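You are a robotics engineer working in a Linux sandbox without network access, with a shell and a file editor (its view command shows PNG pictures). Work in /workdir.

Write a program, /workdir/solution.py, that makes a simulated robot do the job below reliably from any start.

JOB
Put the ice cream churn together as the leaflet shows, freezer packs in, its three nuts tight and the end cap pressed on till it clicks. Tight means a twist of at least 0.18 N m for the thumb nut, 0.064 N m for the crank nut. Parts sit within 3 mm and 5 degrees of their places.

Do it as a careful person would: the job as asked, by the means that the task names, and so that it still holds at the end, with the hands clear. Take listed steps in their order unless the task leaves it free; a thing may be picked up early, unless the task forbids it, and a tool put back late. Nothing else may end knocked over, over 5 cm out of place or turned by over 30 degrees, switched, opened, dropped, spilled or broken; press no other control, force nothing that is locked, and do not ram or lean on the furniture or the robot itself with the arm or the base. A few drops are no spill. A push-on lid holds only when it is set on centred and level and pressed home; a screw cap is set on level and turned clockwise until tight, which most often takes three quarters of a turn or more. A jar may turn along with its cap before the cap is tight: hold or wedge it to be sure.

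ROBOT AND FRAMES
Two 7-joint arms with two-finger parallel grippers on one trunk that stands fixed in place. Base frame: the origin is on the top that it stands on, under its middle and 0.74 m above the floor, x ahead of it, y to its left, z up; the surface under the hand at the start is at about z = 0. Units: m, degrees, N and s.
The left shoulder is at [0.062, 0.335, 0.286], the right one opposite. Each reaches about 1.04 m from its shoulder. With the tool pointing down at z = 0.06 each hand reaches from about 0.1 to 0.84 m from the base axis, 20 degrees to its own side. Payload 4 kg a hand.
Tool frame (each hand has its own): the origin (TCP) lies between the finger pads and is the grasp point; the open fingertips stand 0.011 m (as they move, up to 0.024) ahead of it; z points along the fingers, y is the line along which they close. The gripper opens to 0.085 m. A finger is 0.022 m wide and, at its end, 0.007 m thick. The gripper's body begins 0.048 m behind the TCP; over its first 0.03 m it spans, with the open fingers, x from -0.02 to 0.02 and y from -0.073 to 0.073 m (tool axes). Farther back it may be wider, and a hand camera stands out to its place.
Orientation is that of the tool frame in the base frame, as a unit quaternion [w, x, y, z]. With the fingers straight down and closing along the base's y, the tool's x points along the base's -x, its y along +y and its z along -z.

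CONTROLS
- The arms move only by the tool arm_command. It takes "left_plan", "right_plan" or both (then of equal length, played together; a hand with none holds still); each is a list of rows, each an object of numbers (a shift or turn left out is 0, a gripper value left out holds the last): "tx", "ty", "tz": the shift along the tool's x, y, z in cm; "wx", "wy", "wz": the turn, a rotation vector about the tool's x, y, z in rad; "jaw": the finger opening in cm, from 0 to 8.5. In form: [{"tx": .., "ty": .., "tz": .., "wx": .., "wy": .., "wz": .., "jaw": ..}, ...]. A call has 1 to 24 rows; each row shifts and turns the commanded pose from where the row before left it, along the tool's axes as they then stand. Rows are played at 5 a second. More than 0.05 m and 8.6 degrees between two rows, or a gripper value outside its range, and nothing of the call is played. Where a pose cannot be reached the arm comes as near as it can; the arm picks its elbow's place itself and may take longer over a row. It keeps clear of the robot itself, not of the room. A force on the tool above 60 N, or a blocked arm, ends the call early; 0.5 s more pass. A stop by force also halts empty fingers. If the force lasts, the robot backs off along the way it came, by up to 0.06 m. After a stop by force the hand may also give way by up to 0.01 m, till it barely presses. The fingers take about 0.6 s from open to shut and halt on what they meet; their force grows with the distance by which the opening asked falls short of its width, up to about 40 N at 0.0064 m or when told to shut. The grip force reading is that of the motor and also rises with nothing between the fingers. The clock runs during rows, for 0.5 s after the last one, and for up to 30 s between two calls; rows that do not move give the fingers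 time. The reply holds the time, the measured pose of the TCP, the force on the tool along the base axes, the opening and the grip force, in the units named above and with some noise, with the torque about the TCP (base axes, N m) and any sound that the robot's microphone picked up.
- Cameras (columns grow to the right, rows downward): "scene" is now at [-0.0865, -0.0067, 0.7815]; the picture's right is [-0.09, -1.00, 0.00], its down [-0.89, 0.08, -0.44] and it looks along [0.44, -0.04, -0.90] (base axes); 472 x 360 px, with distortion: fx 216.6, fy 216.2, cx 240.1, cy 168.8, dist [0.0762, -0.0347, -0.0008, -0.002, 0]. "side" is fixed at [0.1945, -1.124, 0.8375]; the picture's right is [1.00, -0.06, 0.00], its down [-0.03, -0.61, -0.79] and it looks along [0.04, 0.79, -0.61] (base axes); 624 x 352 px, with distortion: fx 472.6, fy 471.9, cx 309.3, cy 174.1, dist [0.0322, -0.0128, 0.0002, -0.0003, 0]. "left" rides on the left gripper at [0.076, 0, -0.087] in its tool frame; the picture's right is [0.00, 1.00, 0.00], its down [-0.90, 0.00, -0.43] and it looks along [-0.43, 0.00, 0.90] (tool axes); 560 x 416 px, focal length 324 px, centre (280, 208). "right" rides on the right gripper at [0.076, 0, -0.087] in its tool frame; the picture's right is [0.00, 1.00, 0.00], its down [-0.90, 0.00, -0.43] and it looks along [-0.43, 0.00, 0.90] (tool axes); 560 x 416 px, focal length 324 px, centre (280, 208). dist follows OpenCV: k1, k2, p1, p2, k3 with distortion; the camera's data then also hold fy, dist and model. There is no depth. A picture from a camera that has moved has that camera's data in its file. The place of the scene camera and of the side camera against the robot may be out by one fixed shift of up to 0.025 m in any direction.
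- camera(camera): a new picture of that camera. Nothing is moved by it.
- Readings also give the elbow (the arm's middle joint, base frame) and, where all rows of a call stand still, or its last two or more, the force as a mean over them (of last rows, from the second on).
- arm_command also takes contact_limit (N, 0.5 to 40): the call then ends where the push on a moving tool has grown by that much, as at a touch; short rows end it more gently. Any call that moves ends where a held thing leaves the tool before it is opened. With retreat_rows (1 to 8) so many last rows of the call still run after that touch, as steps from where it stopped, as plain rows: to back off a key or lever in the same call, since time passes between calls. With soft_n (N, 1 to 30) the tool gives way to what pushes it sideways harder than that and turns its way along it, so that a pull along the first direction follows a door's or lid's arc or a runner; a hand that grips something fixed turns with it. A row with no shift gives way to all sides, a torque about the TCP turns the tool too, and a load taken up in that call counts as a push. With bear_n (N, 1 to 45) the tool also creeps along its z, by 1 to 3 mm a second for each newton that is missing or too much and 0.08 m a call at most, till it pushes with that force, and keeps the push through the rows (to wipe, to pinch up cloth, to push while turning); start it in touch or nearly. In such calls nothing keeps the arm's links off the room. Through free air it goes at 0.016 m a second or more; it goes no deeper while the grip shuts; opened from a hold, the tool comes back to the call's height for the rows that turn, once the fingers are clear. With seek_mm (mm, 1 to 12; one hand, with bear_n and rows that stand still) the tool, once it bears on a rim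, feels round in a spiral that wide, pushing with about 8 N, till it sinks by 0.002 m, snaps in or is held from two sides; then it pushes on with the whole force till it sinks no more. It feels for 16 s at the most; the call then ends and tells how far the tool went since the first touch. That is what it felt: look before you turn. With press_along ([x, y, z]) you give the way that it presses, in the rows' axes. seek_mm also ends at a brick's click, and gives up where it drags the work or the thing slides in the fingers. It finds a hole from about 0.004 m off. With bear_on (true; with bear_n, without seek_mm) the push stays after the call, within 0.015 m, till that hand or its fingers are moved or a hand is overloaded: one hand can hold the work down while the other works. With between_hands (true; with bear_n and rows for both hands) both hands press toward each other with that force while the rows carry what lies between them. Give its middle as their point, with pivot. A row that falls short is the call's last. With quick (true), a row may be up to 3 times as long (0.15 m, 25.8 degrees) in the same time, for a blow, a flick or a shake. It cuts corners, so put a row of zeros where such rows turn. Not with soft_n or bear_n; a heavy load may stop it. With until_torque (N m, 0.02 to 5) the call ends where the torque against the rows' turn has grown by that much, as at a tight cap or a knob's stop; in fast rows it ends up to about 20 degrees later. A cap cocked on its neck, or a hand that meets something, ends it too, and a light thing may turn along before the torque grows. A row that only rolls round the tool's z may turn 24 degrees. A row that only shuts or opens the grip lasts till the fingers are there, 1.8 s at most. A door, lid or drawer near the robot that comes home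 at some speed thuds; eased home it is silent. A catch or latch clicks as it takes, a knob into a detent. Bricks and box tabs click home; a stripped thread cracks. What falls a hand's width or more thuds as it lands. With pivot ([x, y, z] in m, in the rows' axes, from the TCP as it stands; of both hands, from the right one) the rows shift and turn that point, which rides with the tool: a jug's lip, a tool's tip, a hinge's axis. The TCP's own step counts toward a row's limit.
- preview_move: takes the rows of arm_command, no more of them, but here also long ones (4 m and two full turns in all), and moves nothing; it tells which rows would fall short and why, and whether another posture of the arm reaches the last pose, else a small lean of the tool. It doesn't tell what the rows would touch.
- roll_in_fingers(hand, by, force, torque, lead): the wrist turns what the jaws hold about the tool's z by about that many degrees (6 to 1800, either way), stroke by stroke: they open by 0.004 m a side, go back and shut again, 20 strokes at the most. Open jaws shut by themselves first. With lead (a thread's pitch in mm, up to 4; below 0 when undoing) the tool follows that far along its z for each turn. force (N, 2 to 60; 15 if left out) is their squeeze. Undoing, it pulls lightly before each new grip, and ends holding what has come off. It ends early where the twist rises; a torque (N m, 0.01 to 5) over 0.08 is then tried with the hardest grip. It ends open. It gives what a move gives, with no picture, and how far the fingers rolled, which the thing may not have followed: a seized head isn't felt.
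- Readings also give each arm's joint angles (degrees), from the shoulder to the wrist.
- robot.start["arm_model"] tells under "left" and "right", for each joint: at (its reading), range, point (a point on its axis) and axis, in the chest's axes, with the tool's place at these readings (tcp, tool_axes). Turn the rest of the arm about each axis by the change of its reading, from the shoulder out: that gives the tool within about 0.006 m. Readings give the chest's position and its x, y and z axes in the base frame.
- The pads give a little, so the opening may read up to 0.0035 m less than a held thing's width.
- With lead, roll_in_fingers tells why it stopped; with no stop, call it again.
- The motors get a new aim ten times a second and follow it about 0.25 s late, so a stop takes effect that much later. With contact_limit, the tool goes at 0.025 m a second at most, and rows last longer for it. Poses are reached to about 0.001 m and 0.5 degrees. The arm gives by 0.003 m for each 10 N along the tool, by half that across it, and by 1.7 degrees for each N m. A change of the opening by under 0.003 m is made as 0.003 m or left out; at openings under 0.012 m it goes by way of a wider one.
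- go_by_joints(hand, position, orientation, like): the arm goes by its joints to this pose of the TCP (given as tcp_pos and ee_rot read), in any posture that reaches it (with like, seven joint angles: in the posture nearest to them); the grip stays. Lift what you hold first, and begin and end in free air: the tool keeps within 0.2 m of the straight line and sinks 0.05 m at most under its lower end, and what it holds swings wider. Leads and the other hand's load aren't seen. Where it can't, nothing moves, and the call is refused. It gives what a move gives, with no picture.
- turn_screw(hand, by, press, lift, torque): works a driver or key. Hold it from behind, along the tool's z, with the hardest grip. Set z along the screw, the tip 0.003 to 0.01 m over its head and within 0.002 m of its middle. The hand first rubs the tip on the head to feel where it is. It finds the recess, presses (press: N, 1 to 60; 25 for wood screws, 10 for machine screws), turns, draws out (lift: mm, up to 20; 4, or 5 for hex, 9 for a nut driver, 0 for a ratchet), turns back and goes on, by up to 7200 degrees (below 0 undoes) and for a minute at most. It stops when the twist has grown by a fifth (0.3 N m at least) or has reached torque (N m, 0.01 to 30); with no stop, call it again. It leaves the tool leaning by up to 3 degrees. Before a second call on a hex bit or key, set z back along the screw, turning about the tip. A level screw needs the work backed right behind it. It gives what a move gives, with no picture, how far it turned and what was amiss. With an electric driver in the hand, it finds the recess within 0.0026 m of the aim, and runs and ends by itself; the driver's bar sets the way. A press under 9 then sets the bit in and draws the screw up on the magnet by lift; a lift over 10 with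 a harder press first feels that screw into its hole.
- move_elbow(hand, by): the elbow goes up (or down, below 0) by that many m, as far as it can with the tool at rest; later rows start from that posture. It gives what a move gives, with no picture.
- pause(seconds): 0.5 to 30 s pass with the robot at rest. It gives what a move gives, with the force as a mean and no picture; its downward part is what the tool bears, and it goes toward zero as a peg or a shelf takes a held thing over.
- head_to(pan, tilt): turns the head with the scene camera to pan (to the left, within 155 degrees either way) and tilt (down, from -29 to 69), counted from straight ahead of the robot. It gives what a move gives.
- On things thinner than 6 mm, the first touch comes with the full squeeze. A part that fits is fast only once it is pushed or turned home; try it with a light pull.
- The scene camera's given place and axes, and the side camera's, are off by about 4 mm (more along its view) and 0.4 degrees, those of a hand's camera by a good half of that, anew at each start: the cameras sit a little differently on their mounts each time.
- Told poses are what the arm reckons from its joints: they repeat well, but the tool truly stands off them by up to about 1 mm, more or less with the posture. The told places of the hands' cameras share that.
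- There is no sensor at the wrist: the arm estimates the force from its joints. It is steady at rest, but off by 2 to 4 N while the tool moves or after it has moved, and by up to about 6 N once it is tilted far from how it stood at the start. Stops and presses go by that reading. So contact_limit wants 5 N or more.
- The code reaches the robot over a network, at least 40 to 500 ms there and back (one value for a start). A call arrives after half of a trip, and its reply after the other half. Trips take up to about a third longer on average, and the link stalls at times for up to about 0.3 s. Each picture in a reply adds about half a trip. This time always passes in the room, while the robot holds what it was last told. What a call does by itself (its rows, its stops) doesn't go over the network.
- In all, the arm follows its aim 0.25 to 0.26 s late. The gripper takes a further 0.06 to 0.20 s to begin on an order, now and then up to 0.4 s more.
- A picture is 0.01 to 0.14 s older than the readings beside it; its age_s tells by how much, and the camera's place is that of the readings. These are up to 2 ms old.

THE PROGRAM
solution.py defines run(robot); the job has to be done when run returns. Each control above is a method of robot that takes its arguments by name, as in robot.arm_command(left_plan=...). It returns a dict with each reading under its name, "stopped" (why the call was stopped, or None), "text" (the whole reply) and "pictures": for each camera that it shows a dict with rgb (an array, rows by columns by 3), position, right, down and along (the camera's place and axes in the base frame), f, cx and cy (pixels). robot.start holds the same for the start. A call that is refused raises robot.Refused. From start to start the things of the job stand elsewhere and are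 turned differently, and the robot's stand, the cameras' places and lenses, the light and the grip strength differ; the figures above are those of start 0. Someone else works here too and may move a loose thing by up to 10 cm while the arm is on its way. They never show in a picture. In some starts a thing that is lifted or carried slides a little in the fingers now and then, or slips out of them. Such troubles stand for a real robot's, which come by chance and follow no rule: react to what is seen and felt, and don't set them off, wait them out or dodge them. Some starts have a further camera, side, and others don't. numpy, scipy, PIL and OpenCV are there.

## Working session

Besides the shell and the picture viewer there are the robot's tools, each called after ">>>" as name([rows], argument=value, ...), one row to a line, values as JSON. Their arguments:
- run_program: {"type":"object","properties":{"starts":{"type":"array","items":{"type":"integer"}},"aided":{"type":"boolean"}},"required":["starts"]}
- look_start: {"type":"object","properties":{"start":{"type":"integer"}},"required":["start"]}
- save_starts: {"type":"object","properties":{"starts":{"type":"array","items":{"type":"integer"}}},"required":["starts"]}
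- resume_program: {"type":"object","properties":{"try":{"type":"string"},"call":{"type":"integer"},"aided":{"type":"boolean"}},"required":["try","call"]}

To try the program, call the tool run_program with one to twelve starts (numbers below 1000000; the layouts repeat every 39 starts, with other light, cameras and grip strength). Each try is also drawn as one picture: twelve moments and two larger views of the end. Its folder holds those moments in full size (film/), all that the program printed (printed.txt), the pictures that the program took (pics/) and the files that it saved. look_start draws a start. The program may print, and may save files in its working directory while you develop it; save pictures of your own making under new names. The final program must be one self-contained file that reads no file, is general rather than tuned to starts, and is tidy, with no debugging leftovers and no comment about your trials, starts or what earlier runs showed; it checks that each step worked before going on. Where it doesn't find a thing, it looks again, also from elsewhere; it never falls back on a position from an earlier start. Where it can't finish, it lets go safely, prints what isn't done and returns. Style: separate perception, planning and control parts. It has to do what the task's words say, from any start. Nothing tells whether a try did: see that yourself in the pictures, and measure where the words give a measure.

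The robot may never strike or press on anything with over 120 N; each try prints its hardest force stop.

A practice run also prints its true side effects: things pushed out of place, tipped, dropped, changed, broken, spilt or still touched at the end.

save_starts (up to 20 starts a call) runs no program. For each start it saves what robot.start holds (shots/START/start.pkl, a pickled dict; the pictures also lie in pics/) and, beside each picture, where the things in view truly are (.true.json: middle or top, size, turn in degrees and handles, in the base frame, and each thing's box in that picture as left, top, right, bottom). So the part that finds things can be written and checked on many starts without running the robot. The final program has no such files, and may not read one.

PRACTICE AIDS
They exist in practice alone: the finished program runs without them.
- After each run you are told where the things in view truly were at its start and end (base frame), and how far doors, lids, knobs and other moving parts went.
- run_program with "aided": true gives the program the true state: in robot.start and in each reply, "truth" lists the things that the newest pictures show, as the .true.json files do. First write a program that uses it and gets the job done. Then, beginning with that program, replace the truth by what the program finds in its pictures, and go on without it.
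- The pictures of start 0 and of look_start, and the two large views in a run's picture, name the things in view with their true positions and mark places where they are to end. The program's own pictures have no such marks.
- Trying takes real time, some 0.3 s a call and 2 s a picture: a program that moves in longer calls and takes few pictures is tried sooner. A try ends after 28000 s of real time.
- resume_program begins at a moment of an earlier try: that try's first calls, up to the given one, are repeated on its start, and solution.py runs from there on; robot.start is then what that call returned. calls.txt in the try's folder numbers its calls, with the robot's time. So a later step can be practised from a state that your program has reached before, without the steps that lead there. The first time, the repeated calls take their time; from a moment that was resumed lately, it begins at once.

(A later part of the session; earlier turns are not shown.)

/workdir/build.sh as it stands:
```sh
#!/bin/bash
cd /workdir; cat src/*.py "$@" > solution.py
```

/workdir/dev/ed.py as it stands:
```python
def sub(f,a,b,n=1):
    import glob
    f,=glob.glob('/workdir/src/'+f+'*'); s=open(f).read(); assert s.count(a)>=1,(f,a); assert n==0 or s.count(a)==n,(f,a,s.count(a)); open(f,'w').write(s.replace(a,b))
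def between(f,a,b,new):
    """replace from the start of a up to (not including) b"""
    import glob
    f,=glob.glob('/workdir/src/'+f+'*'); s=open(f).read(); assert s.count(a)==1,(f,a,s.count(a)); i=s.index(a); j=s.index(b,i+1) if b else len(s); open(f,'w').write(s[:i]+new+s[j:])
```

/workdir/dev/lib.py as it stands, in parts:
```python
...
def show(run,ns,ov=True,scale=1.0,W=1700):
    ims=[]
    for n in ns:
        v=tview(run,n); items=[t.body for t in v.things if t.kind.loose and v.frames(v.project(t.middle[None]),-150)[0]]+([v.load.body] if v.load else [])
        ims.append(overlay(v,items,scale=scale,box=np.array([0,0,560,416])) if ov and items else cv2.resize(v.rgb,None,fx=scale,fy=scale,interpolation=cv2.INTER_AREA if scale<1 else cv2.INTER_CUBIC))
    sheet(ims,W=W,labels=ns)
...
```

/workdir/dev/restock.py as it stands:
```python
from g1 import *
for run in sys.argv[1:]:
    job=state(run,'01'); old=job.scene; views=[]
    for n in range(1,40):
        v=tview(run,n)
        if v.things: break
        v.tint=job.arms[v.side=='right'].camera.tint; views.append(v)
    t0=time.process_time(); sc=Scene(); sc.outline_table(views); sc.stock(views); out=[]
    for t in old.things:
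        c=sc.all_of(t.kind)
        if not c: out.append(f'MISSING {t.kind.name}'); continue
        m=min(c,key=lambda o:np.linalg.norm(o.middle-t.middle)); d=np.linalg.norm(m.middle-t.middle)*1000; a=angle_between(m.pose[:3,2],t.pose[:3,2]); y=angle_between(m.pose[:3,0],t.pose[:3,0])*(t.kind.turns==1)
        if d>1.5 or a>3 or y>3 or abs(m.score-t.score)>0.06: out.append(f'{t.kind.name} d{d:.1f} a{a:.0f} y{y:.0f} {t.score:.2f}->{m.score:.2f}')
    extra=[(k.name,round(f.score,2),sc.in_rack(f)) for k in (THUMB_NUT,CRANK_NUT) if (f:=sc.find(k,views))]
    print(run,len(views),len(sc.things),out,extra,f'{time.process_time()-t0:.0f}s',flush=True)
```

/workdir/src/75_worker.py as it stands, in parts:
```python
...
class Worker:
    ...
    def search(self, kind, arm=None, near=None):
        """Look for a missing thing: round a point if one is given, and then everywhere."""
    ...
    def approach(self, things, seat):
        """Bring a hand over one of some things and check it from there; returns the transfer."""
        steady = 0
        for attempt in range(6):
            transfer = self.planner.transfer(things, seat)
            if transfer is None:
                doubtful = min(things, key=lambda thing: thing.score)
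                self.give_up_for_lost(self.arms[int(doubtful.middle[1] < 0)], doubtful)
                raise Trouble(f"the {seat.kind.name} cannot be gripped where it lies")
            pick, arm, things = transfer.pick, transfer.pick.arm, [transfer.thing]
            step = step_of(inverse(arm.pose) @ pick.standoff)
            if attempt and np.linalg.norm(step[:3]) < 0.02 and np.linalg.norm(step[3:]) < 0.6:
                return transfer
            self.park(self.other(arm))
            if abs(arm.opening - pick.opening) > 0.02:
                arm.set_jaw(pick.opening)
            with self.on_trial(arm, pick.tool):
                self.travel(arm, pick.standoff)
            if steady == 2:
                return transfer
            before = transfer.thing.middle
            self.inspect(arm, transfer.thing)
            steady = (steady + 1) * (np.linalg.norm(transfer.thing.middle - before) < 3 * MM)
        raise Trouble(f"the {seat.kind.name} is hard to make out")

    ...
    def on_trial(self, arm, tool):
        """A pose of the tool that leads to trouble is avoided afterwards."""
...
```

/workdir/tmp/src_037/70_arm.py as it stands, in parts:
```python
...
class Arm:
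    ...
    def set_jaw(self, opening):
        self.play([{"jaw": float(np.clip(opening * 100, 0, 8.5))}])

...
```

```bash
cd /workdir; awk '/^== step 2/{p=1} /^== step 7/{p=0} p' runs/038_start237/log.txt | cut -c1-200 | head -120
```

```text
== step 2 shaft call 49 t 109 real 165 rss 211
  plan left [465.3 451.1 101.0] pitch 0 hold 1 cost 0.46 final 0.3s
  update v16 shaft True [0.9 0.7 -0.0][0.0 -0.0 0.8] tilt 0.00319 score 0.85
  plan left [466.2 451.8 101.0] pitch 0 hold 0 cost 0.373 final 0.3s
  update v17 shaft True [-0.1 1.5 -3.0][-0.0 0.0 0.4] tilt 0.00234 score 0.842
  plan left [466.1 453.3 98.0] pitch 0 hold 0 cost 0.402 final 0.3s
  close left w 7.9
  grip 60 w 7.9 [0.3 0.7 0.5][-0.4 0.1 -0.2]
  inhand v18 [0.4 0.2 -0.5][0.1 -0.0 0.0] sup 0.788 224
    refit v18 tub [0.1 0.1 -0.0][0.0 -0.0 -0.1] sup 0.791 537
    refit v18 can [0.3 -0.0 0.0][0.0 0.0 0.0] sup 0.879 290
  # 68 arm_ l {'contact_limit': 7} F [1.5 0.5 0.0]  stopped in row 9 (left hand): the force on the tool changed by as much as was asked; the commanded pose now lies on the row's line, as far along as 
  lower True short -2.34 [0.2 -0.6 -2.3][-0.1 -0.0 0.1]
    refit v19 tub [-0.2 -0.2 -0.0][0.0 0.0 0.1] sup 0.759 477
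    refit v19 can [0.0 0.0 0.0][0.0 0.0 0.0] sup 0.889 330
    refit v19 shaft [0.1 -0.2 -0.0][0.0 -0.0 1.2] sup 0.84 173
  measure v19 shaft [0.2 0.2 -0.2][0.1 -0.1 0.2] sup 0.859 171
== step 3 paddle call 71 t 147 real 213 rss 211
  plan left [440.6 -9.4 22.0] pitch 0 hold 0 cost 1.1 final 0.5s
  update v20 paddle True [-0.1 -0.3 -0.0][-0.0 -0.0 -0.1] tilt 8.55e-05 score 0.827
  plan left [440.5 -9.6 22.0] pitch 0 hold 0 cost 1.03 final 0.2s
  close left w 18
  grip 79 w 18 [0.7 0.0 0.8][0.0 -0.4 0.2]
  DROP paddle [383.2 187.3 211.2] tilt 0.154
  # 82 arm_ l {} F [1.2 -1.3 -1.0]  heard: thud
  TROUBLE 82 v20 let fall
  found v24 paddle [410.2 231.8 14.6] tilt 179 0.758
== step 3 paddle call 92 t 182 real 247 rss 211
  plan left [340.2 -9.5 22.0] pitch 0 hold 0 cost 1.07 final 0.4s
  update v25 paddle True [-0.2 0.1 0.0][0.0 -0.0 0.1] tilt 0.000157 score 0.825
  plan left [340.0 -9.4 22.0] pitch 0 hold 0 cost 0.987 final 0.2s
  close left w 18
  grip 99 w 18 [0.4 -0.6 0.6][-0.3 -0.1 -0.2]
  inhand v26 [-1.1 0.0 -3.7][-0.1 1.6 0.2] sup 0.669 379
    refit v26 tub [-0.6 -0.4 -0.0][-0.0 0.0 -0.1] sup 0.73 498
    refit v26 can [0.2 0.0 0.0][-0.0 0.0 0.0] sup 0.905 312
    refit v26 shaft [0.4 -0.2 -0.0][0.0 0.0 -0.9] sup 0.794 125
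  lower True short 0.181 [-0.6 0.1 0.2][-0.2 -0.2 0.1]
    refit v27 tub [0.3 -0.2 0.0][-0.0 0.0 0.1] sup 0.732 522
    refit v27 can [-0.1 0.0 0.0][0.0 0.0 0.0] sup 0.852 362
    refit v27 shaft [-0.3 -0.3 0.0][0.0 0.0 0.3] sup 0.788 171
  measure v27 paddle [0.2 0.7 -0.1][0.2 -0.1 -0.7] sup 0.736 193
== step 4 paddle call 110 t 211 real 289 rss 211
  plan left [240.2 -9.2 22.0] pitch 0 hold 0 cost 1.04 final 0.3s
  update v28 paddle True [-0.4 -0.3 0.0][-0.0 -0.0 -0.0] tilt 0.000192 score 0.853
  plan left [239.8 -9.5 22.0] pitch 0 hold 0 cost 0.985 final 0.2s
  close left w 18
  grip 118 w 18 [0.5 0.2 -0.1][0.2 0.3 -0.1]
  inhand v29 [-0.3 0.0 -3.1][-0.0 1.5 0.1] sup 0.687 398
    refit v29 tub [-0.4 0.4 -0.0][-0.0 0.0 -0.2] sup 0.741 496
    refit v29 can [0.1 -0.0 0.0][-0.0 0.0 0.0] sup 0.913 316
    refit v29 shaft [0.5 0.1 -0.0][0.0 0.0 -0.0] sup 0.763 96
  lower True short -0.248 [0.6 -0.6 -0.2][-0.3 0.3 0.2]
    refit v30 tub [0.3 -0.2 -0.0][-0.0 0.0 0.1] sup 0.73 516
    refit v30 can [-0.2 -0.0 0.0][-0.0 0.0 0.0] sup 0.868 368
    refit v30 shaft [-0.3 0.1 0.0][0.0 0.0 0.8] sup 0.756 163
  measure v30 paddle [0.2 0.4 0.2][-0.0 -0.1 -1.8] sup 0.724 231
== step 5 paddle call 129 t 243 real 328 rss 211
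  plan left [410.2 231.8 14.6] pitch -20 hold None cost 5.53 to [452.8 274.3 28.6] tilt 179 20.2s
  update v31 paddle True [0.2 0.9 -0.2][0.9 -0.5 -0.1] tilt 179 score 0.809
  plan left [410.5 232.9 14.4] pitch -20 hold None cost 5.81 to [453.0 275.2 28.4] tilt 179 20.8s
  # 136 arm_ l {'contact_limit': 7} F [4.9 -2.5 1.2]  stopped in row 4 (left hand): the force on the tool changed by as much as was asked; the commanded pose now lies on the row's line, as far along a
  # 140 arm_ l {} F [0.0 0.8 -0.7]  heard: thud
  TROUBLE 208 v63 the paddle is nowhere to be seen
  GIVEN UP paddle
== step 6 lid call 208 t 391 real 548 rss 267
  plan left [59.9 479.3 11.0] pitch -30 hold 0 cost 5.42 to [370.0 -300.0 0.0] tilt 0 0.9s
  update v64 lid True [1.0 -0.4 0.0][-0.0 0.0 0.0] tilt 0.00152 score 0.899
  plan left [60.9 478.9 11.0] pitch -30 hold 0 cost 5.68 to [370.0 -300.0 0.0] tilt 0 0.9s
  close left w 28.1
  grip 217 w 28.1 [0.2 -0.3 0.6][-0.1 -0.0 0.3]
  DROP lid [81.9 505.1 249.1] tilt 2.04
  # 220 arm_ l {} F [3.2 -1.4 1.0]  heard: thud
  TROUBLE 220 v64 let fall
  found v65 lid [79.7 509.7 11.0] tilt 9.33e-05 0.951
== step 6 lid call 224 t 426 real 578 rss 267
  plan left [79.7 509.7 11.0] pitch -20 hold 0 cost 3.32 final 0.2s
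  update v66 lid True [0.6 0.9 0.0][-0.0 0.0 0.0] tilt 0.0013 score 0.897
  plan left [80.3 510.6 11.0] pitch -20 hold 0 cost 3.09 final 0.2s
  close left w 27.7
  grip 231 w 27.7 [0.1 -0.0 0.3][0.0 -0.3 0.1]
  DROP lid [98.8 510.7 249.4] tilt 0.725
  # 234 arm_ l {} F [2.7 0.5 2.1]  heard: thud
  TROUBLE 234 v66 let fall
  found v68 lid [95.3 511.2 11.0] tilt 5.66e-05 0.93
== step 6 lid call 240 t 454 real 602 rss 267
  plan left [95.3 511.2 11.0] pitch -20 hold 0 cost 3.16 final 0.2s
  update v69 lid True [0.8 0.6 0.0][-0.0 0.0 0.0] tilt 0.00127 score 0.888
  plan left [96.1 511.8 11.0] pitch -20 hold 0 cost 2.94 final 0.2s
  close left w 26.6
  grip 247 w 26.6 [-0.2 -0.3 -0.6][0.1 0.3 -0.4]
  inhand v70 [0.1 -0.0 -0.5][0.1 -0.3 0.0] sup 0.773 256
    refit v70 tub [2.6 -1.4 -0.0][0.0 0.0 0.5] sup 0.719 344
    refit v70 can [1.8 1.2 -0.0][-0.0 0.0 0.0] sup 0.332 223
    refit v70 shaft [-0.1 1.3 -0.0][-0.0 -0.0 -0.1] sup 0.172 139
  # 254 arm_ l {'contact_limit': 7} F [3.3 -0.9 -1.3]  stopped in row 15 (left hand): the force on the tool changed by as much as was asked; the commanded pose now lies on the row's line, as far along
  lower False short 20.8 [0.7 -0.0 20.8][-0.0 -0.3 -0.0]
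  inhand v71 [-0.2 0.1 -0.4][-1.0 0.0 0.0] sup 0.717 255
    refit v71 tub [0.3 0.0 -0.0][0.0 0.0 -0.0] sup 0.714 339
    refit v71 can [-0.6 -1.0 0.0][0.0 -0.0 -0.0] sup 0.312 234
    refit v71 shaft [1.1 0.8 -0.0][-0.0 0.0 -0.5] sup 0.17 143
  # 261 arm_ l {'contact_limit': 7} F [2.7 -1.2 -0.2]  stopped in row 16 (left hand): the force on the tool changed by as much as was asked; the commanded pose now lies on the row's line, as far along
  lower False short 13.6 [-0.1 0.9 13.6][0.0 0.1 -0.0]
  # 262 arm_ l {'bear_n': 9, 'seek_mm': 3} F [0.7 -1.9 -0.1]  the left tool went since the first touch: [-0.0015, -0.0002, -0.014]|stopped in row 10 (left hand): it sank and bears again, or is held fr
  press 9 False [-1.1 0.3 -15.4][-1.9 -2.3 0.2] [1.9 -0.8 -1.0]
  # 264 arm_ l {'contact_limit': 7} F [1.5 -1.2 1.5]  stopped in row 3 (left hand): the force on the tool changed by as much as was asked; the commanded pose now lies on the row's line, as far along a
  lower True short -3.04 [0.4 0.3 -3.0][-1.3 -1.4 0.0]
  press 20 False [0.1 0.4 -0.7][0.1 0.0 -0.2] [1.4 -0.5 6.4]
    refit v72 tub [-0.1 -0.1 -0.0][0.0 0.0 -0.1] sup 0.569 476
    refit v72 can [-1.0 1.4 -0.0][-0.0 -0.0 0.0] sup 0.326 67
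    refit v72 shaft [-3.7 2.3 0.0][-0.0 -0.0 4.1] sup 0.315 158
  measure v72 lid [-0.1 2.7 -5.7][-4.3 -0.2 -0.0] sup 0 274
  TROUBLE 269 v72 the lid is not in its place
  TROUBLE 338 v103 the lid is nowhere to be seen
  GIVEN UP lid
```

```bash
cd /workdir/dev; export OMP_NUM_THREADS=1 OPENBLAS_NUM_THREADS=1; python - <<'E'
from lib import *
show('038_start237',[30,31,32,33,34,35],ov=False,scale=1.0)
E
sed -n '130,146p' ../runs/038_start237/calls.txt | cut -c1-250
```

```text
130 264.7 s arm_command
131 266.2 s arm_command
132 269.5 s go_by_joints
133 271.7 s arm_command
134 271.8 s camera
135 293.5 s arm_command
136 295.0 s arm_command
137 296.2 s arm_command
138 299.6 s arm_command
139 301.6 s go_by_joints
140 303.0 s arm_command
141 303.1 s camera
142 304.5 s go_by_joints
143 304.6 s camera
144 306.1 s go_by_joints
145 306.2 s camera
146 308.0 s go_by_joints
```

View /workdir/tmp/m.png

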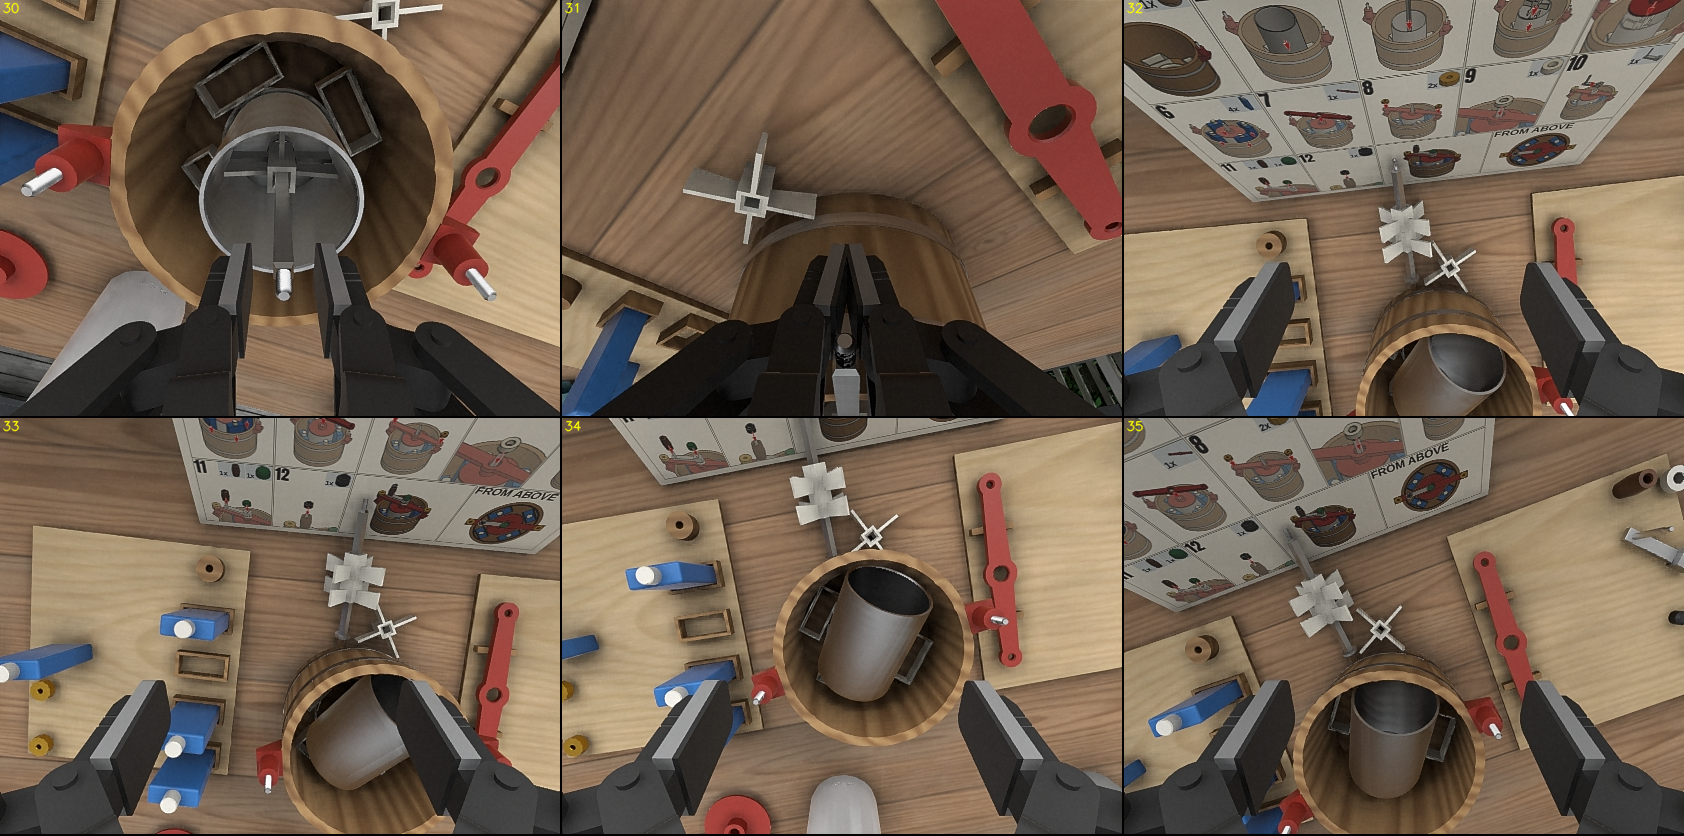

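```bash
cd /workdir/dev; python - <<'E'
from ed import *
sub('75','''                arm.set_jaw(pick.opening)
            with self.on_trial(arm, pick.tool):''','''                arm.set_jaw(max(pick.opening, 0.018))
            with self.on_trial(arm, pick.tool):''')
E
cd ..; python - <<'E'
import glob,re
for r in sorted(glob.glob('runs/02[6-9]_*')+glob.glob('runs/03[0-27]_*')+glob.glob('runs/038_*')):
    try: L=open(r+'/log.txt').read().split('\n')
    except: continue
    g=None;plan=None
    for i,l in enumerate(L):
        if l.startswith('  grip'): g=int(l.split()[1])
        if l.startswith('  plan'): plan=re.search(r'\[.*?\]',l); plan=plan and plan.group(0)
        if 'slipped out' in l:
            c=int(l.split()[1]); prev=L[i-1][:22]; row=re.search(r'row (\d+)',L[i-1])
            nxt=next((x for x in L[i+1:i+12] if x.startswith(('  found','  TROUBLE','  measure'))),'')
            print(r[5:],l.split('the ')[1].split(' slipped')[0],'+%d'%(c-g),prev.split()[2:3],row and row.group(1),plan,'->',nxt[8:80])
E
```

```text
026_start100 lid +1 ['arm_'] 6 [242.2 262.3 19.0] -> v32 lid [244.8 261.6 19.0] tilt 4.98e-06 0.904
026_start100 thumb nut +2 ['go_b'] None [271.0 398.4 7.0] -> v59 thumb nut [360.3 333.7 15.0] tilt 1.97e-05 0.88
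026_start100 thumb nut +2 ['go_b'] None [360.0 333.3 15.0] -> v64 thumb nut [380.9 268.9 20.9] tilt 90.7 0.762
026_start109 freezer pack +1 ['arm_'] 6 [447.8 245.1 62.8] -> v44 freezer pack [450.3 244.8 62.8] tilt 0.000182 0.673
026_start109 freezer pack +3 ['arm_'] 5 [449.9 45.6 9.7] -> v52 freezer pack [548.6 424.7 10.0] tilt 90.1 0.803
026_start109 freezer pack +2 ['go_b'] None [550.0 421.1 54.8] -> v59 freezer pack [560.0 306.6 54.8] tilt 6.69e-05 0.696
026_start109 freezer pack +1 ['arm_'] 4 [559.9 306.4 54.8] -> v64 freezer pack [615.0 224.4 26.7] tilt 90.3 0.786
026_start109 thumb nut +1 ['arm_'] 5 [371.2 321.0 15.0] -> v94 thumb nut [373.6 304.0 20.9] tilt 90.2 0.777
027_start127 freezer pack +1 ['arm_'] 4 [550.2 321.7 54.8] -> v48 freezer pack [550.9 325.0 54.8] tilt 0.000126 0.665
027_start127 bridge +1 ['arm_'] 6 [347.5 -322.4 22.0] -> E 355 v83 the bridge is nowhere to be seen
027_start145 thumb nut +5 ['go_b'] None [84.7 222.9 7.0] -> v54 thumb nut [81.6 145.7 7.0] tilt 0.000104 0.855
027_start155 freezer pack +1 ['arm_'] 10 [447.7 23.3 26.7] -> v55 freezer pack [449.4 14.2 27.0] tilt 90.2 0.736
027_start155 crank grip +1 ['arm_'] 4 [530.3 -471.5 11.2] -> v98 crank grip [536.4 -501.9 11.7] tilt 90.7 0.702
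030_start124 crank nut +37 ['arm_'] 4 [224.7 -297.3 16.7] -> E 536 v111 the crank nut is nowhere to be seen
030_start126 freezer pack +1 ['arm_'] 4 [280.0 149.2 62.8] -> v42 freezer pack [280.9 148.4 62.8] tilt 0.000199 0.506
030_start126 freezer pack +1 ['arm_'] 6 [471.9 27.4 9.8] -> v53 freezer pack [454.6 29.0 10.1] tilt 90 0.786
030_start135 lid +1 ['arm_'] 5 [265.8 164.2 19.0] -> v33 lid [265.8 165.1 19.0] tilt 3.41e-05 0.891
030_start135 crank +1 ['arm_'] 4 [300.3 -458.7 40.0] -> v78 crank [297.2 -454.4 40.0] tilt 7.14e-05 0.827
030_start139 freezer pack +1 ['arm_'] 4 [410.5 30.0 10.6] -> v47 freezer pack [405.0 32.0 10.2] tilt 89.7 0.743
031_start157 thumb nut +2 ['go_b'] None [239.7 488.5 15.0] -> v56 thumb nut [315.9 484.9 15.0] tilt 3.51e-05 0.865
031_start157 thumb nut +2 ['go_b'] None [330.6 480.6 15.0] -> v71 thumb nut [389.7 128.4 6.9] tilt 180 0.884
031_start157 thumb nut +2 ['go_b'] None [392.6 130.8 7.0] -> E 477 v111 the thumb nut is nowhere to be seen
031_start177 thumb nut +2 ['go_b'] None [409.9 341.0 15.0] -> v52 thumb nut [395.2 77.3 7.0] tilt 6.24e-05 0.917
031_start183 freezer pack +1 ['arm_'] 4 [376.1 551.8 62.8] -> v41 freezer pack [379.2 554.6 62.8] tilt 1.47e-05 0.724
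031_start183 freezer pack +1 ['arm_'] 4 [311.4 549.8 62.8] -> v49 freezer pack [314.0 550.1 62.8] tilt 3.28e-05 0.732
031_start185 can +1 ['arm_'] 5 [382.7 316.9 67.0] -> v17 can [380.9 323.8 67.0] tilt 9.74e-05 0.903
032_start201 lid +1 ['arm_'] 7 [211.4 152.4 19.0] -> v34 lid [210.6 152.5 19.0] tilt 5.2e-05 0.946
032_start201 lid +1 ['arm_'] 6 [210.9 152.9 19.0] -> v39 lid [210.3 153.4 19.0] tilt 3.85e-05 0.949
032_start201 bushing +2 ['go_b'] None [502.8 -530.7 9.0] -> v78 bushing [496.0 -364.5 9.0] tilt 1.79e-05 0.883
032_start203 crank +2 ['go_b'] None [299.4 -382.5 40.0] -> v77 crank [321.2 -347.5 40.0] tilt 0.000102 0.81
032_start209 paddle +4 ['arm_'] 6 [183.4 -355.8 22.0] -> v37 paddle [311.2 -521.7 14.0] tilt 1.68e-05 0.838
032_start209 freezer pack +1 ['arm_'] 6 [219.5 250.1 62.8] -> v53 freezer pack [220.5 250.5 62.8] tilt 0.000293 0.552
032_start209 thumb nut +2 ['go_b'] None [350.7 420.5 15.0] -> v73 thumb nut [512.6 286.3 6.9] tilt 180 0.88
032_start209 thumb nut +4 ['arm_'] 24 [438.3 400.3 21.0] -> v88 thumb nut [450.3 411.1 20.7] tilt 89.7 0.812
032_start209 thumb nut +2 ['go_b'] None [450.8 421.3 15.0] -> E 548 v124 the thumb nut is nowhere to be seen
032_start218 freezer pack +1 ['arm_'] 4 [317.0 266.1 62.8] -> v42 freezer pack [316.3 266.6 62.8] tilt 0.000185 0.645
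032_start218 thumb nut +1 ['arm_'] 4 [370.9 320.7 15.0] -> v71 thumb nut [369.4 320.4 15.0] tilt 2.55e-05 0.906
032_start229 crank +1 ['arm_'] 4 [317.0 -396.9 40.0] -> v75 crank [316.2 -396.0 40.0] tilt 4.89e-05 0.835
037_start277 freezer pack +1 ['arm_'] 6 [550.1 439.8 10.2] -> v47 freezer pack [542.7 442.5 10.1] tilt 89.5 0.772
037_start277 thumb nut +1 ['arm_'] 3 [273.0 337.1 15.0] -> v67 thumb nut [272.6 336.9 15.0] tilt 1.76e-05 0.911
037_start277 crank +1 ['arm_'] 5 [378.6 -437.6 40.0] -> v86 crank [377.5 -450.8 40.0] tilt 4.25e-05 0.842
037_start277 crank +2 ['go_b'] None [377.2 -449.7 40.0] -> v92 crank [283.0 -155.7 32.0] tilt 0.000145 0.811
037_start280 lid +1 ['arm_'] 6 [529.2 560.5 11.0] -> v36 lid [522.8 562.2 11.0] tilt 0.000118 0.931
037_start280 freezer pack +1 ['arm_'] 4 [408.8 386.8 62.8] -> v50 freezer pack [409.2 387.0 62.8] tilt 8.51e-05 0.64
037_start280 freezer pack +1 ['arm_'] 4 [409.2 387.2 62.8] -> v55 freezer pack [411.0 388.8 62.8] tilt 0.000139 0.648
037_start280 freezer pack +1 ['arm_'] 5 [219.3 298.7 62.8] -> v62 freezer pack [220.6 298.7 62.8] tilt 0.000309 0.709
037_start280 crank +1 ['arm_'] 4 [481.3 -201.9 40.0] -> v95 crank [486.4 -198.2 40.3] tilt 2.53 0.813
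037_start290 shaft +1 ['arm_'] 5 [449.5 248.6 101.0] -> v21 shaft [449.9 247.6 101.0] tilt 0.00122 0.721
037_start290 crank grip +2 ['go_b'] None [438.2 -316.9 30.5] -> v94 crank grip [538.8 -207.6 11.4] tilt 90.7 0.66
037_start301 bushing +2 ['go_b'] None [415.2 -352.1 17.0] -> v76 bushing [421.0 -193.0 15.5] tilt 154 0.837
037_start311 freezer pack +2 ['go_b'] None [551.8 421.9 54.8] -> v49 freezer pack [610.3 208.9 10.3] tilt 90.1 0.779
037_start311 freezer pack +1 ['arm_'] 6 [549.2 421.1 9.7] -> v57 freezer pack [535.4 437.3 9.9] tilt 89.7 0.807
038_start237 freezer pack +11 ['arm_'] 11 [403.1 453.4 62.8] -> e v122 freezer pack [0.0 0.8 -4.5][2.7 1.2 0.9] sup 0.196 95
038_start237 freezer pack +22 ['go_b'] None [410.9 600.8 62.8] -> v173 freezer pack [388.6 426.7 30.8] tilt 88.8 0.787
038_start260 lid +1 ['arm_'] 7 [269.4 148.5 19.0] -> v39 lid [269.5 149.5 19.0] tilt 7.64e-05 0.912
038_start260 crank +1 ['arm_'] 4 [316.1 -501.9 40.0] -> v182 crank [314.7 -499.0 40.0] tilt 0.000172 0.829
038_start260 end cap +1 ['arm_'] 4 [521.8 -539.0 7.2] -> v218 end cap [521.8 -544.6 7.3] tilt 180 0.78
038_start260 end cap +1 ['arm_'] 3 [148.9 179.5 9.3] -> v252 end cap [155.4 169.1 7.1] tilt 180 0.823
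```

```bash
cd /workdir/dev; export OMP_NUM_THREADS=1 OPENBLAS_NUM_THREADS=1; A=$(cd ../runs; ls -d 037_* 032_*); (python restock.py $(echo "$A" | sed -n '1~2p') > ../tmp/ra.txt 2>&1 &  python restock.py $(echo "$A" | sed -n '2~2p') > ../tmp/rb.txt 2>&1; wait); cat ../tmp/ra.txt ../tmp/rb.txt | cut -c1-260
```

```text
032_start197 12 22 ['freezer pack d0.7 a0 y0 0.53->0.66', 'bridge d10.6 a0 y0 0.64->0.75'] [] 25s
032_start199 12 22 ['freezer pack d0.2 a0 y0 0.55->0.70', 'bridge d10.7 a0 y0 0.60->0.75'] [] 26s
032_start203 12 22 ['freezer pack d0.4 a0 y0 0.55->0.71', 'freezer pack d0.5 a0 y0 0.55->0.63'] [] 28s
032_start215 12 22 ['freezer pack d0.3 a0 y0 0.55->0.66', 'freezer pack d0.5 a0 y0 0.54->0.66'] [] 25s
032_start221 12 22 ['freezer pack d0.6 a0 y0 0.50->0.68'] [] 25s
032_start231 12 22 ['pack board d0.2 a0 y0 0.72->0.78'] [] 26s
037_start273 12 22 [] [] 26s
037_start280 12 22 [] [] 25s
037_start288 12 22 [] [] 26s
037_start291 12 22 [] [] 25s
037_start301 12 22 [] [] 23s
037_start306 12 22 [] [] 24s
032_start198 12 22 ['freezer pack d0.0 a0 y0 0.61->0.72', 'freezer pack d0.0 a0 y0 0.55->0.71'] [] 25s
032_start201 12 22 ['freezer pack d0.0 a0 y0 0.65->0.72'] [] 24s
032_start209 12 22 ['freezer pack d0.2 a0 y0 0.58->0.67', 'bridge d10.0 a0 y0 0.70->0.81'] [] 26s
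032_start218 12 22 ['freezer pack d0.6 a0 y0 0.66->0.72'] [] 26s
032_start229 12 22 ['freezer pack d0.4 a0 y0 0.51->0.62', 'freezer pack d0.5 a0 y0 0.51->0.62', 'bridge d10.4 a0 y0 0.64->0.77'] [] 26s
032_start232 12 22 ['freezer pack d2.0 a0 y0 0.63->0.64', 'freezer pack d0.6 a0 y0 0.52->0.65'] [] 26s
037_start277 12 22 [] [] 25s
037_start282 12 22 [] [] 23s
037_start290 12 22 [] [] 24s
037_start297 12 22 [] [] 26s
037_start303 12 22 [] [] 24s
037_start311 12 22 [] [] 26s
```

```bash
cd /workdir; cat src/10_geometry.py src/20_shapes.py src/35_mount.py src/50_kinematics.py
```

```text
# ======================================================================================
# Geometry: poses are 4 x 4 matrices
# ======================================================================================

def shift(x=0.0, y=0.0, z=0.0):
    pose = np.eye(4)
    pose[:3, 3] = x, y, z
    return pose


def turn(axis, degrees):
    """Rotation about the axis 'x', 'y' or 'z'."""
    i, j = {"x": (1, 2), "y": (2, 0), "z": (0, 1)}[axis]
    c, s = np.cos(np.radians(degrees)), np.sin(np.radians(degrees))
    pose = np.eye(4)
    pose[[i, i, j, j], [i, j, i, j]] = c, -s, s, c
    return pose


def make_pose(rotation, position):
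    pose = np.eye(4)
    pose[:3, :3], pose[:3, 3] = rotation, position
    return pose


def nudge(step):
    """Pose of a shift and a rotation vector (rad), given as six numbers."""
    return make_pose(cv2.Rodrigues(np.array(step[3:], float))[0], step[:3])


def step_of(pose):
    """The inverse of nudge."""
    return np.r_[pose[:3, 3], Rotation.from_matrix(pose[:3, :3]).as_rotvec()]


def inverse(pose):
    return make_pose(pose[:3, :3].T, -pose[:3, :3].T @ pose[:3, 3])


def apply(pose, points):
    return np.asarray(points) @ pose[:3, :3].T + pose[:3, 3]


def raised(pose, height):
    return shift(z=height) @ pose


def metres(pose):
    """A pose of a drawing, brought from millimetres to metres."""
    return make_pose(pose[:3, :3], pose[:3, 3] * MM)


def unit(vectors):
    return vectors / np.maximum(np.linalg.norm(vectors, axis=-1, keepdims=True), 1e-12)


def wrap(degrees, period=360.0):
    return (degrees + period / 2) % period - period / 2


def bearing(vector):
    return np.degrees(np.arctan2(vector[1], vector[0]))


def heading_vector(degrees):
    return turn("z", degrees)[:3, 0]


def angle_between(a, b):
    return np.degrees(np.arccos(np.clip(unit(a) @ unit(b), -1, 1)))


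def tilt_of(pose):
    return angle_between(pose[:3, 2], UP)


def gap(a, b):
    """Distance between the origins of two poses."""
    return np.linalg.norm(a[:3, 3] - b[:3, 3])


def swing(a, b):
    """The least rotation that takes direction a to direction b."""
    axis = np.cross(a, b)
    return nudge(np.r_[0, 0, 0, unit(axis) * np.arctan2(np.linalg.norm(axis), np.dot(a, b))])


def levelled(pose):
    """The pose turned about its origin so that its z points up."""
    return make_pose(swing(pose[:3, 2], UP)[:3, :3] @ pose[:3, :3], pose[:3, 3])


def yaw_of(pose):
    return bearing(levelled(pose)[:3, 0])


def blend(a, b, share):
    """The pose a share of the way from a to b."""
    rotation = step_of(inverse(a) @ b) * [0, 0, 0, share, share, share]
    return make_pose((a @ nudge(rotation))[:3, :3], a[:3, 3] + share * (b[:3, 3] - a[:3, 3]))


def thinned(points, cell):
    """One of the points from each cube of a size."""
    return points[np.unique(np.floor(points / cell), axis=0, return_index=True)[1]]


class Shape:
    """A rigid body drawn in millimetres, as sharp edges, smooth walls and opaque triangles."""

    def __init__(self):
        self.edges, self.walls, self.triangles, self.hulls = [], [], [], []

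    def _loft(self, rings, at, sharp_rings, sharp_sides):
        """Join closed polygons of equal corner count; returns their corners in metres."""
        rings = [apply(at, ring) * MM for ring in rings]
        for ring, sharp in zip(rings, sharp_rings):
            if sharp:
                self.edges += zip(ring, np.roll(ring, -1, axis=0))
        for a, b in zip(rings, rings[1:]):
            a_next, b_next = np.roll(a, -1, axis=0), np.roll(b, -1, axis=0)
            self.triangles += [*zip(a, a_next, b_next), *zip(a, b_next, b)]
            if sharp_sides and abs((a[0] - b[0]) @ at[:3, 2]) > 0.1 * MM:
                self.edges += zip(a, b)
        return rings

    def lathe(self, profile, at=np.eye(4), sides=32, smooth=()):
        """Body of revolution; the profile (radius, height) runs outward, up and inward again."""
        angles = np.linspace(0, 2 * np.pi, sides, endpoint=False)
        rings = [np.c_[r * np.cos(angles), r * np.sin(angles), np.full(sides, z)]
                 for r, z in profile]
        sharp = [r > 0 and i not in smooth for i, (r, _) in enumerate(profile)]
        rings = self._loft(rings, at, sharp, False)
        for (r0, z0), (r1, z1), a, b in zip(profile, profile[1:], rings, rings[1:]):
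            if z1 > z0:
                self.walls.append((a.mean(0), b.mean(0), r0 * MM, r1 * MM))
                self.hulls.append(np.r_[a[::2], b[::2]])
        return self

    def tube(self, outer, inner, z0, z1, at=np.eye(4)):
        """Box with the half sizes outer and a square-cornered hole with the half sizes inner."""
        corners = np.array([(1, 1), (-1, 1), (-1, -1), (1, -1)])
        levels = [(inner, z0), (outer, z0), (outer, z1), (inner, z1), (inner, z0)]
        rings = [np.c_[corners * half, np.full(4, z)] for half, z in levels]
        hollow = max(inner) > 0
        rings = self._loft(rings[:4 + hollow], at, [hollow, True, True, hollow, False], False)
        self.edges += zip(rings[1], rings[2])
        self.hulls.append(np.r_[rings[1], rings[2]])
        return self

    def box(self, half, z0, z1, at=np.eye(4)):
        return self.tube(half, (0, 0), z0, z1, at)

    def prism(self, outline, z0, z1, at=np.eye(4), smooth=False):
        """Extruded polygon that runs anticlockwise and is star-shaped about its middle."""
        outline = np.asarray(outline, float)
        middle = np.tile(outline.mean(0), (len(outline), 1))
        levels = [(middle, z0), (outline, z0), (outline, z1), (middle, z1)]
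        rings = [np.c_[ring, np.full(len(ring), z)] for ring, z in levels]
        rings = self._loft(rings, at, [False, True, True, False], not smooth)
        self.hulls.append(np.r_[rings[1], rings[2]])
        return self

    def finish(self, spacing=1.5):
        """Sample the edges and the surface; returns the shape, ready for use."""
        self.spacing = spacing * MM
        self.triangles = np.array(self.triangles).reshape(-1, 3, 3)
        sides = self.triangles[:, 1:] - self.triangles[:, :1]
        area = np.linalg.norm(np.cross(sides[:, 0], sides[:, 1]), axis=1) / 2
        self.triangles, area = self.triangles[area > 1e-10], area[area > 1e-10]
        self.edge_points, self.edge_tangents = sample_segments(self.edges, self.spacing)
        self.corners = np.unique(self.triangles.reshape(-1, 3).round(6), axis=0)
        random = np.random.default_rng(0)
        count = int(area.sum() / (2 * self.spacing) ** 2)
        chosen = self.triangles[random.choice(len(area), count, p=area / area.sum())]
        inner = np.einsum("nk,nkj->nj", random.dirichlet((1, 1, 1), count), chosen)
        self.surface = np.r_[inner, self.edge_points[::2]]
        self.fine, self.coarse = thinned(self.surface, 2.5 * MM), thinned(self.surface, 10 * MM)
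        self.centre = inner.mean(0) if count else np.zeros(3)
        self.low, self.high = self.corners.min(0), self.corners.max(0)
        self.middle = (self.low + self.high) / 2
        self.radius = np.linalg.norm(self.corners - self.middle, axis=1).max()
        return self

    def contours(self, eye):
        """Points and tangents of all lines that may show from the eye, hidden or not."""
        outlines = []
        for a, b, r0, r1 in self.walls:
            length = np.linalg.norm(b - a)
            axis = (b - a) / length
            height = (eye - a) @ axis
            out = eye - a - height * axis
            cos = (r0 + height * (r1 - r0) / length) / max(np.linalg.norm(out), 1e-9)
            if abs(cos) < 1:
                out = unit(out)
                side = np.sqrt(1 - cos * cos) * np.cross(axis, out)
                outlines += [(a + r0 * v, b + r1 * v) for v in (cos * out + side, cos * out - side)]
        points, tangents = sample_segments(outlines, self.spacing)
        return np.r_[self.edge_points, points], np.r_[self.edge_tangents, tangents]


class Group:
    """Bodies, given as (shape, pose), that are looked for as one in the frame of the first."""

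    def __init__(self, bodies):
        first, origin = bodies[0]
        self.middle, self.radius, self.spacing = first.middle, first.radius, first.spacing
        self.members = [(shape, inverse(origin) @ pose) for shape, pose in bodies]
        self.triangles = np.concatenate([apply(pose, shape.triangles)
                                         for shape, pose in self.members])

    def contours(self, eye):
        lines = [(pose, *shape.contours(apply(inverse(pose), eye))) for shape, pose in self.members]
        return (np.concatenate([apply(pose, points) for pose, points, _ in lines]),
                np.concatenate([tangents @ pose[:3, :3].T for pose, _, tangents in lines]))


def sample_segments(segments, spacing):
    """Evenly spaced points along a list of segments, with their directions."""
    if not len(segments):
        return np.zeros((0, 3)), np.zeros((0, 3))
    segments = np.array(segments)
    spans = segments[:, 1] - segments[:, 0]
    lengths = np.maximum(np.linalg.norm(spans, axis=1), 1e-9)
    ends = np.cumsum(lengths)
    stations = np.arange(spacing / 2, ends[-1], spacing)
    index = np.searchsorted(ends, stations)
    back = (ends[index] - stations) / lengths[index]
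    return segments[index, 1] - back[:, None] * spans[index], unit(spans[index])


def fingertip(opening):
    """How far the fingertips stand ahead of the TCP."""
    return np.sqrt(0.0571 ** 2 - (opening / 2 - 0.0056) ** 2) - 0.0328


def gripper_blocks(opening):
    """Convex pieces of a hand: (half width along x, middle in x, outline in y and z), in mm."""
    a, tip = opening / 2 / MM, fingertip(opening) / MM
    finger = [(11, 0, [(a, tip - 38), (a + 7.5, tip - 38), (a + 7.5, tip), (a, tip)]),
              (8, 0, [(a + 7, tip - 38), (a + 14, tip - 38), (a + 13, tip - 7), (a + 7, tip - 5)]),
              (20, 0, [(5, -84), (19, -84), (a + 15, tip - 46), (a + 12, tip - 36),
                       (a + 1, tip - 40)]),
              (14, 0, [(a + 8, tip - 48), (48, -80), (66 + a / 7, -72 - a / 3),
                       (a + 31, tip - 40), (a + 14, tip - 34)])]
    mirrored = [(half, x, [(-y, z) for y, z in outline[::-1]]) for half, x, outline in finger]
    body = [(20, 0, [(-45, -90), (45, -90), (42, -72), (20, -48), (-20, -48), (-42, -72)])]
    return finger + mirrored + body


@lru_cache(maxsize=None)
def gripper_shape(half_millimetres):
    shape = Shape()
    for half, x, outline in gripper_blocks(half_millimetres * MM / 2):
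        shape.prism(outline, x - half, x + half, turn("z", 90) @ turn("x", 90))
    return shape.finish(8)


def gripper_bodies(view):
    if view.tool is None:
        return []
    return [(gripper_shape(round(2 * view.opening / MM)), view.tool)]


def rod(a, b, radius, rings=2):
    """Staggered rings of points round a thick line."""
    ring = np.array([heading_vector(angle) for angle in range(0, 360, 15)]) * radius
    ring = ring @ swing(UP, unit(b - a))[:3, :3].T
    return np.concatenate([middle + ring[index % 2::2]
                           for index, middle in enumerate(np.linspace(a, b, rings))])


def block(xs, ys, zs):
    return np.array(list(itertools.product(xs, ys, zs))) * MM


def hand_hulls(opening):
    """Convex pieces of a hand with its camera and wrist, in the tool frame."""
    housings = [block((30, 100), (-25, 25), (-125, -76)), block((-62, 0), (-25, 25), (-130, -82)),
                block((0, 88), (-50, 50), (-190, -140)),
                rod(-0.078 * UP, -0.2 * UP, 0.042), rod(-0.15 * UP, -0.36 * UP, 0.052)]
    return gripper_shape(round(2 * opening / MM)).hulls + housings


MAST = [rod(np.zeros(3), 0.1 * UP, 0.055, 8), block((-110, 0, 85), (-35, 0, 35), (70, 100, 135)),
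        rod(np.array([-0.02, 0, 0.1]), np.array([-0.1, 0, 0.85]), 0.05, 40)]
BASE_RADIUS, LINK_RADIUS = 0.048, 0.053


def pad_lines(opening):
    """The edges of the two finger pads as a hand's own camera sees them, in the tool frame."""
    tip, half, rounding = fingertip(opening) / MM, 11.0, 4.5
    root = tip - 37.45
    corner = [(half - rounding * (1 - np.cos(t)), tip - rounding * (1 - np.sin(t)))
              for t in np.linspace(0, np.pi / 2, 4)]
    outline = [(-half, root), (half, root), *corner, *[(-x, z) for x, z in corner[::-1]]]
    shape = Shape().box((0.1, 0.1), 0, 0.1)
    shape.edges = []
    for side in (1, -1):
        face, rubber, back = side * (opening / 2 / MM + np.array([0, 1.5, 6.68]))
        lines = [((x0, face, z0), (x1, face, z1))
                 for (x0, z0), (x1, z1) in zip(outline, outline[1:] + outline[:1])]
        lines += [((half, y, root), (half, y, tip - rounding)) for y in (rubber, back)]
        lines += [((x, rubber, z), (x, back, z)) for x, z in ((half, root), (10.1, tip - 1.9))]
        shape.edges += list(np.array(lines) * MM)
    return shape.finish(0.7)


def camera_pose(picture):
    axes = np.array([picture["right"], picture["down"], picture["along"]]).T
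    return make_pose(Rotation.from_matrix(axes).as_matrix(), picture["position"])


class HandCamera:
    """A camera on a hand, whose true place on its mount is found from the open finger pads."""

    def __init__(self, picture, tool, opening):
        self.told = self.mount = inverse(tool) @ camera_pose(picture)
        self.tint = None
        view = self.view(picture, opening)
        view.camera, view.tool = self.told, None
        pads = pad_lines(opening)
        pads.middle, pads.radius = self.told[:3, 3], 0.03
        fit = fit_shape(pads, np.eye(4), [view], freedom(3 * MM, 4 * MM, 0.3, 0.3))
        self.mount = inverse(fit.pose) @ self.told

    def view(self, picture, opening):
        tool = camera_pose(picture) @ inverse(self.told)
        return View(np.ascontiguousarray(picture["rgb"]), tool @ self.mount, picture["f"],
                    (picture["cx"] - 0.5, picture["cy"] - 0.5), tool, opening)


# ======================================================================================
# Planning: postures of the arms
# ======================================================================================

def pointing(heading, pitch=0.0):
    """Tool axes with the camera side toward heading; pitch swings the fingers to that side."""
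    return turn("z", heading) @ turn("y", -pitch) @ turn("x", 180)


class Kinematics:
    """An arm whose seven joints turn about z, y, z, y, z, y and z of the link before them."""

    AXES = "zyzyzyz"
    MARGIN = np.array([6, 6, 6, 4, 6, 4, 10])

    def __init__(self, model, chest):
        points = np.r_[np.array(model["point"])[1::2], [model["tcp"]]] + chest
        self.shoulder = points[0]
        self.lengths = np.linalg.norm(np.diff(points, axis=0), axis=1)
        self.low, self.high = np.array(model["range"]).T + [self.MARGIN, -self.MARGIN]
        frame, self.signs = np.eye(4), []
        for name, axis, angle in zip(self.AXES, model["axis"], model["at"]):
            self.signs.append(np.sign(frame[:3, "xyz".index(name)] @ axis))
            frame = frame @ turn(name, self.signs[-1] * angle)
        self.flange = inverse(frame) @ make_pose(np.array(model["tool_axes"]).T, 0)

    def forward(self, joints):
        """The elbow, the wrist and the tool's pose."""
        frame, points = shift(*self.shoulder), []
        for index, (name, angle) in enumerate(zip(self.AXES, joints * np.array(self.signs))):
            frame = frame @ turn(name, angle)
            if name == "y":
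                frame = frame @ shift(z=self.lengths[index // 2])
                points.append(frame[:3, 3])
        return points[0], points[1], frame @ self.flange

    def solve(self, tool, near=np.zeros(7)):
        """Joint angles for a pose of the tool, or None if it is out of reach.

        The elbow is up, and the wrist is turned the way that is nearer to a given posture.
        """
        upper, fore, hand = self.lengths
        reach = tool[:3, 3] - hand * tool[:3, 2] - self.shoulder
        distance = np.linalg.norm(reach)
        if not 0.25 < distance < upper + fore - 0.02 or np.hypot(*reach[:2]) < 0.07:
            return None
        bend = np.arccos((distance ** 2 - upper ** 2 - fore ** 2) / (2 * upper * fore))
        lean = np.arccos(reach[2] / distance) - np.arctan2(fore * np.sin(bend),
                                                           upper + fore * np.cos(bend))
        swivel, lean, bend = bearing(reach), np.degrees(lean), np.degrees(bend)
        wrist = inverse(turn("z", swivel) @ turn("y", lean + bend)) @ tool @ self.flange.T
        twist = near[4] * self.signs[4]
        twist += wrap(bearing(wrist[:2, 2]) - twist, 180)
        wrist = turn("z", -twist) @ wrist
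        nod = bearing(wrist[[2, 0], 2])
        roll = bearing((turn("y", -nod) @ wrist)[:2, 0])
        joints = np.array([swivel, lean, 0, bend, twist, nod, roll]) * self.signs
        fits = (joints > self.low).all() and (joints < self.high).all()
        return joints if fits and abs(swivel) < 130 else None

    def strain(self, joints):
        """A cost that grows near the limits of the joints."""
        margin = np.minimum(joints - self.low, self.high - joints)
        return (np.maximum(1 - margin / [20, 20, 20, 12, 20, 20, 50], 0) ** 2).sum()

    def hulls(self, joints, opening):
        """Convex pieces of the whole arm: base, upper arm, forearm and those of the hand."""
        elbow, wrist, tool = self.forward(joints)
        chain = [self.shoulder * [1, 1, 0], self.shoulder, elbow, wrist]
        links = [rod(a, b + 0.04 * unit(b - a), radius, 22)
                 for a, b, radius in zip(chain, chain[1:], (BASE_RADIUS, LINK_RADIUS, LINK_RADIUS))]
        return links + [apply(tool, hull) for hull in hand_hulls(opening)]
```

```bash
cd /workdir; rm -rf tmp/src_039; cp -r src tmp/src_039; ./build.sh dev/trace.py; python -c "import ast;ast.parse(open('solution.py').read())"; df -h /workdir | tail -1
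```

```text
/dev/vda        252G   22G   60G  27% /
```

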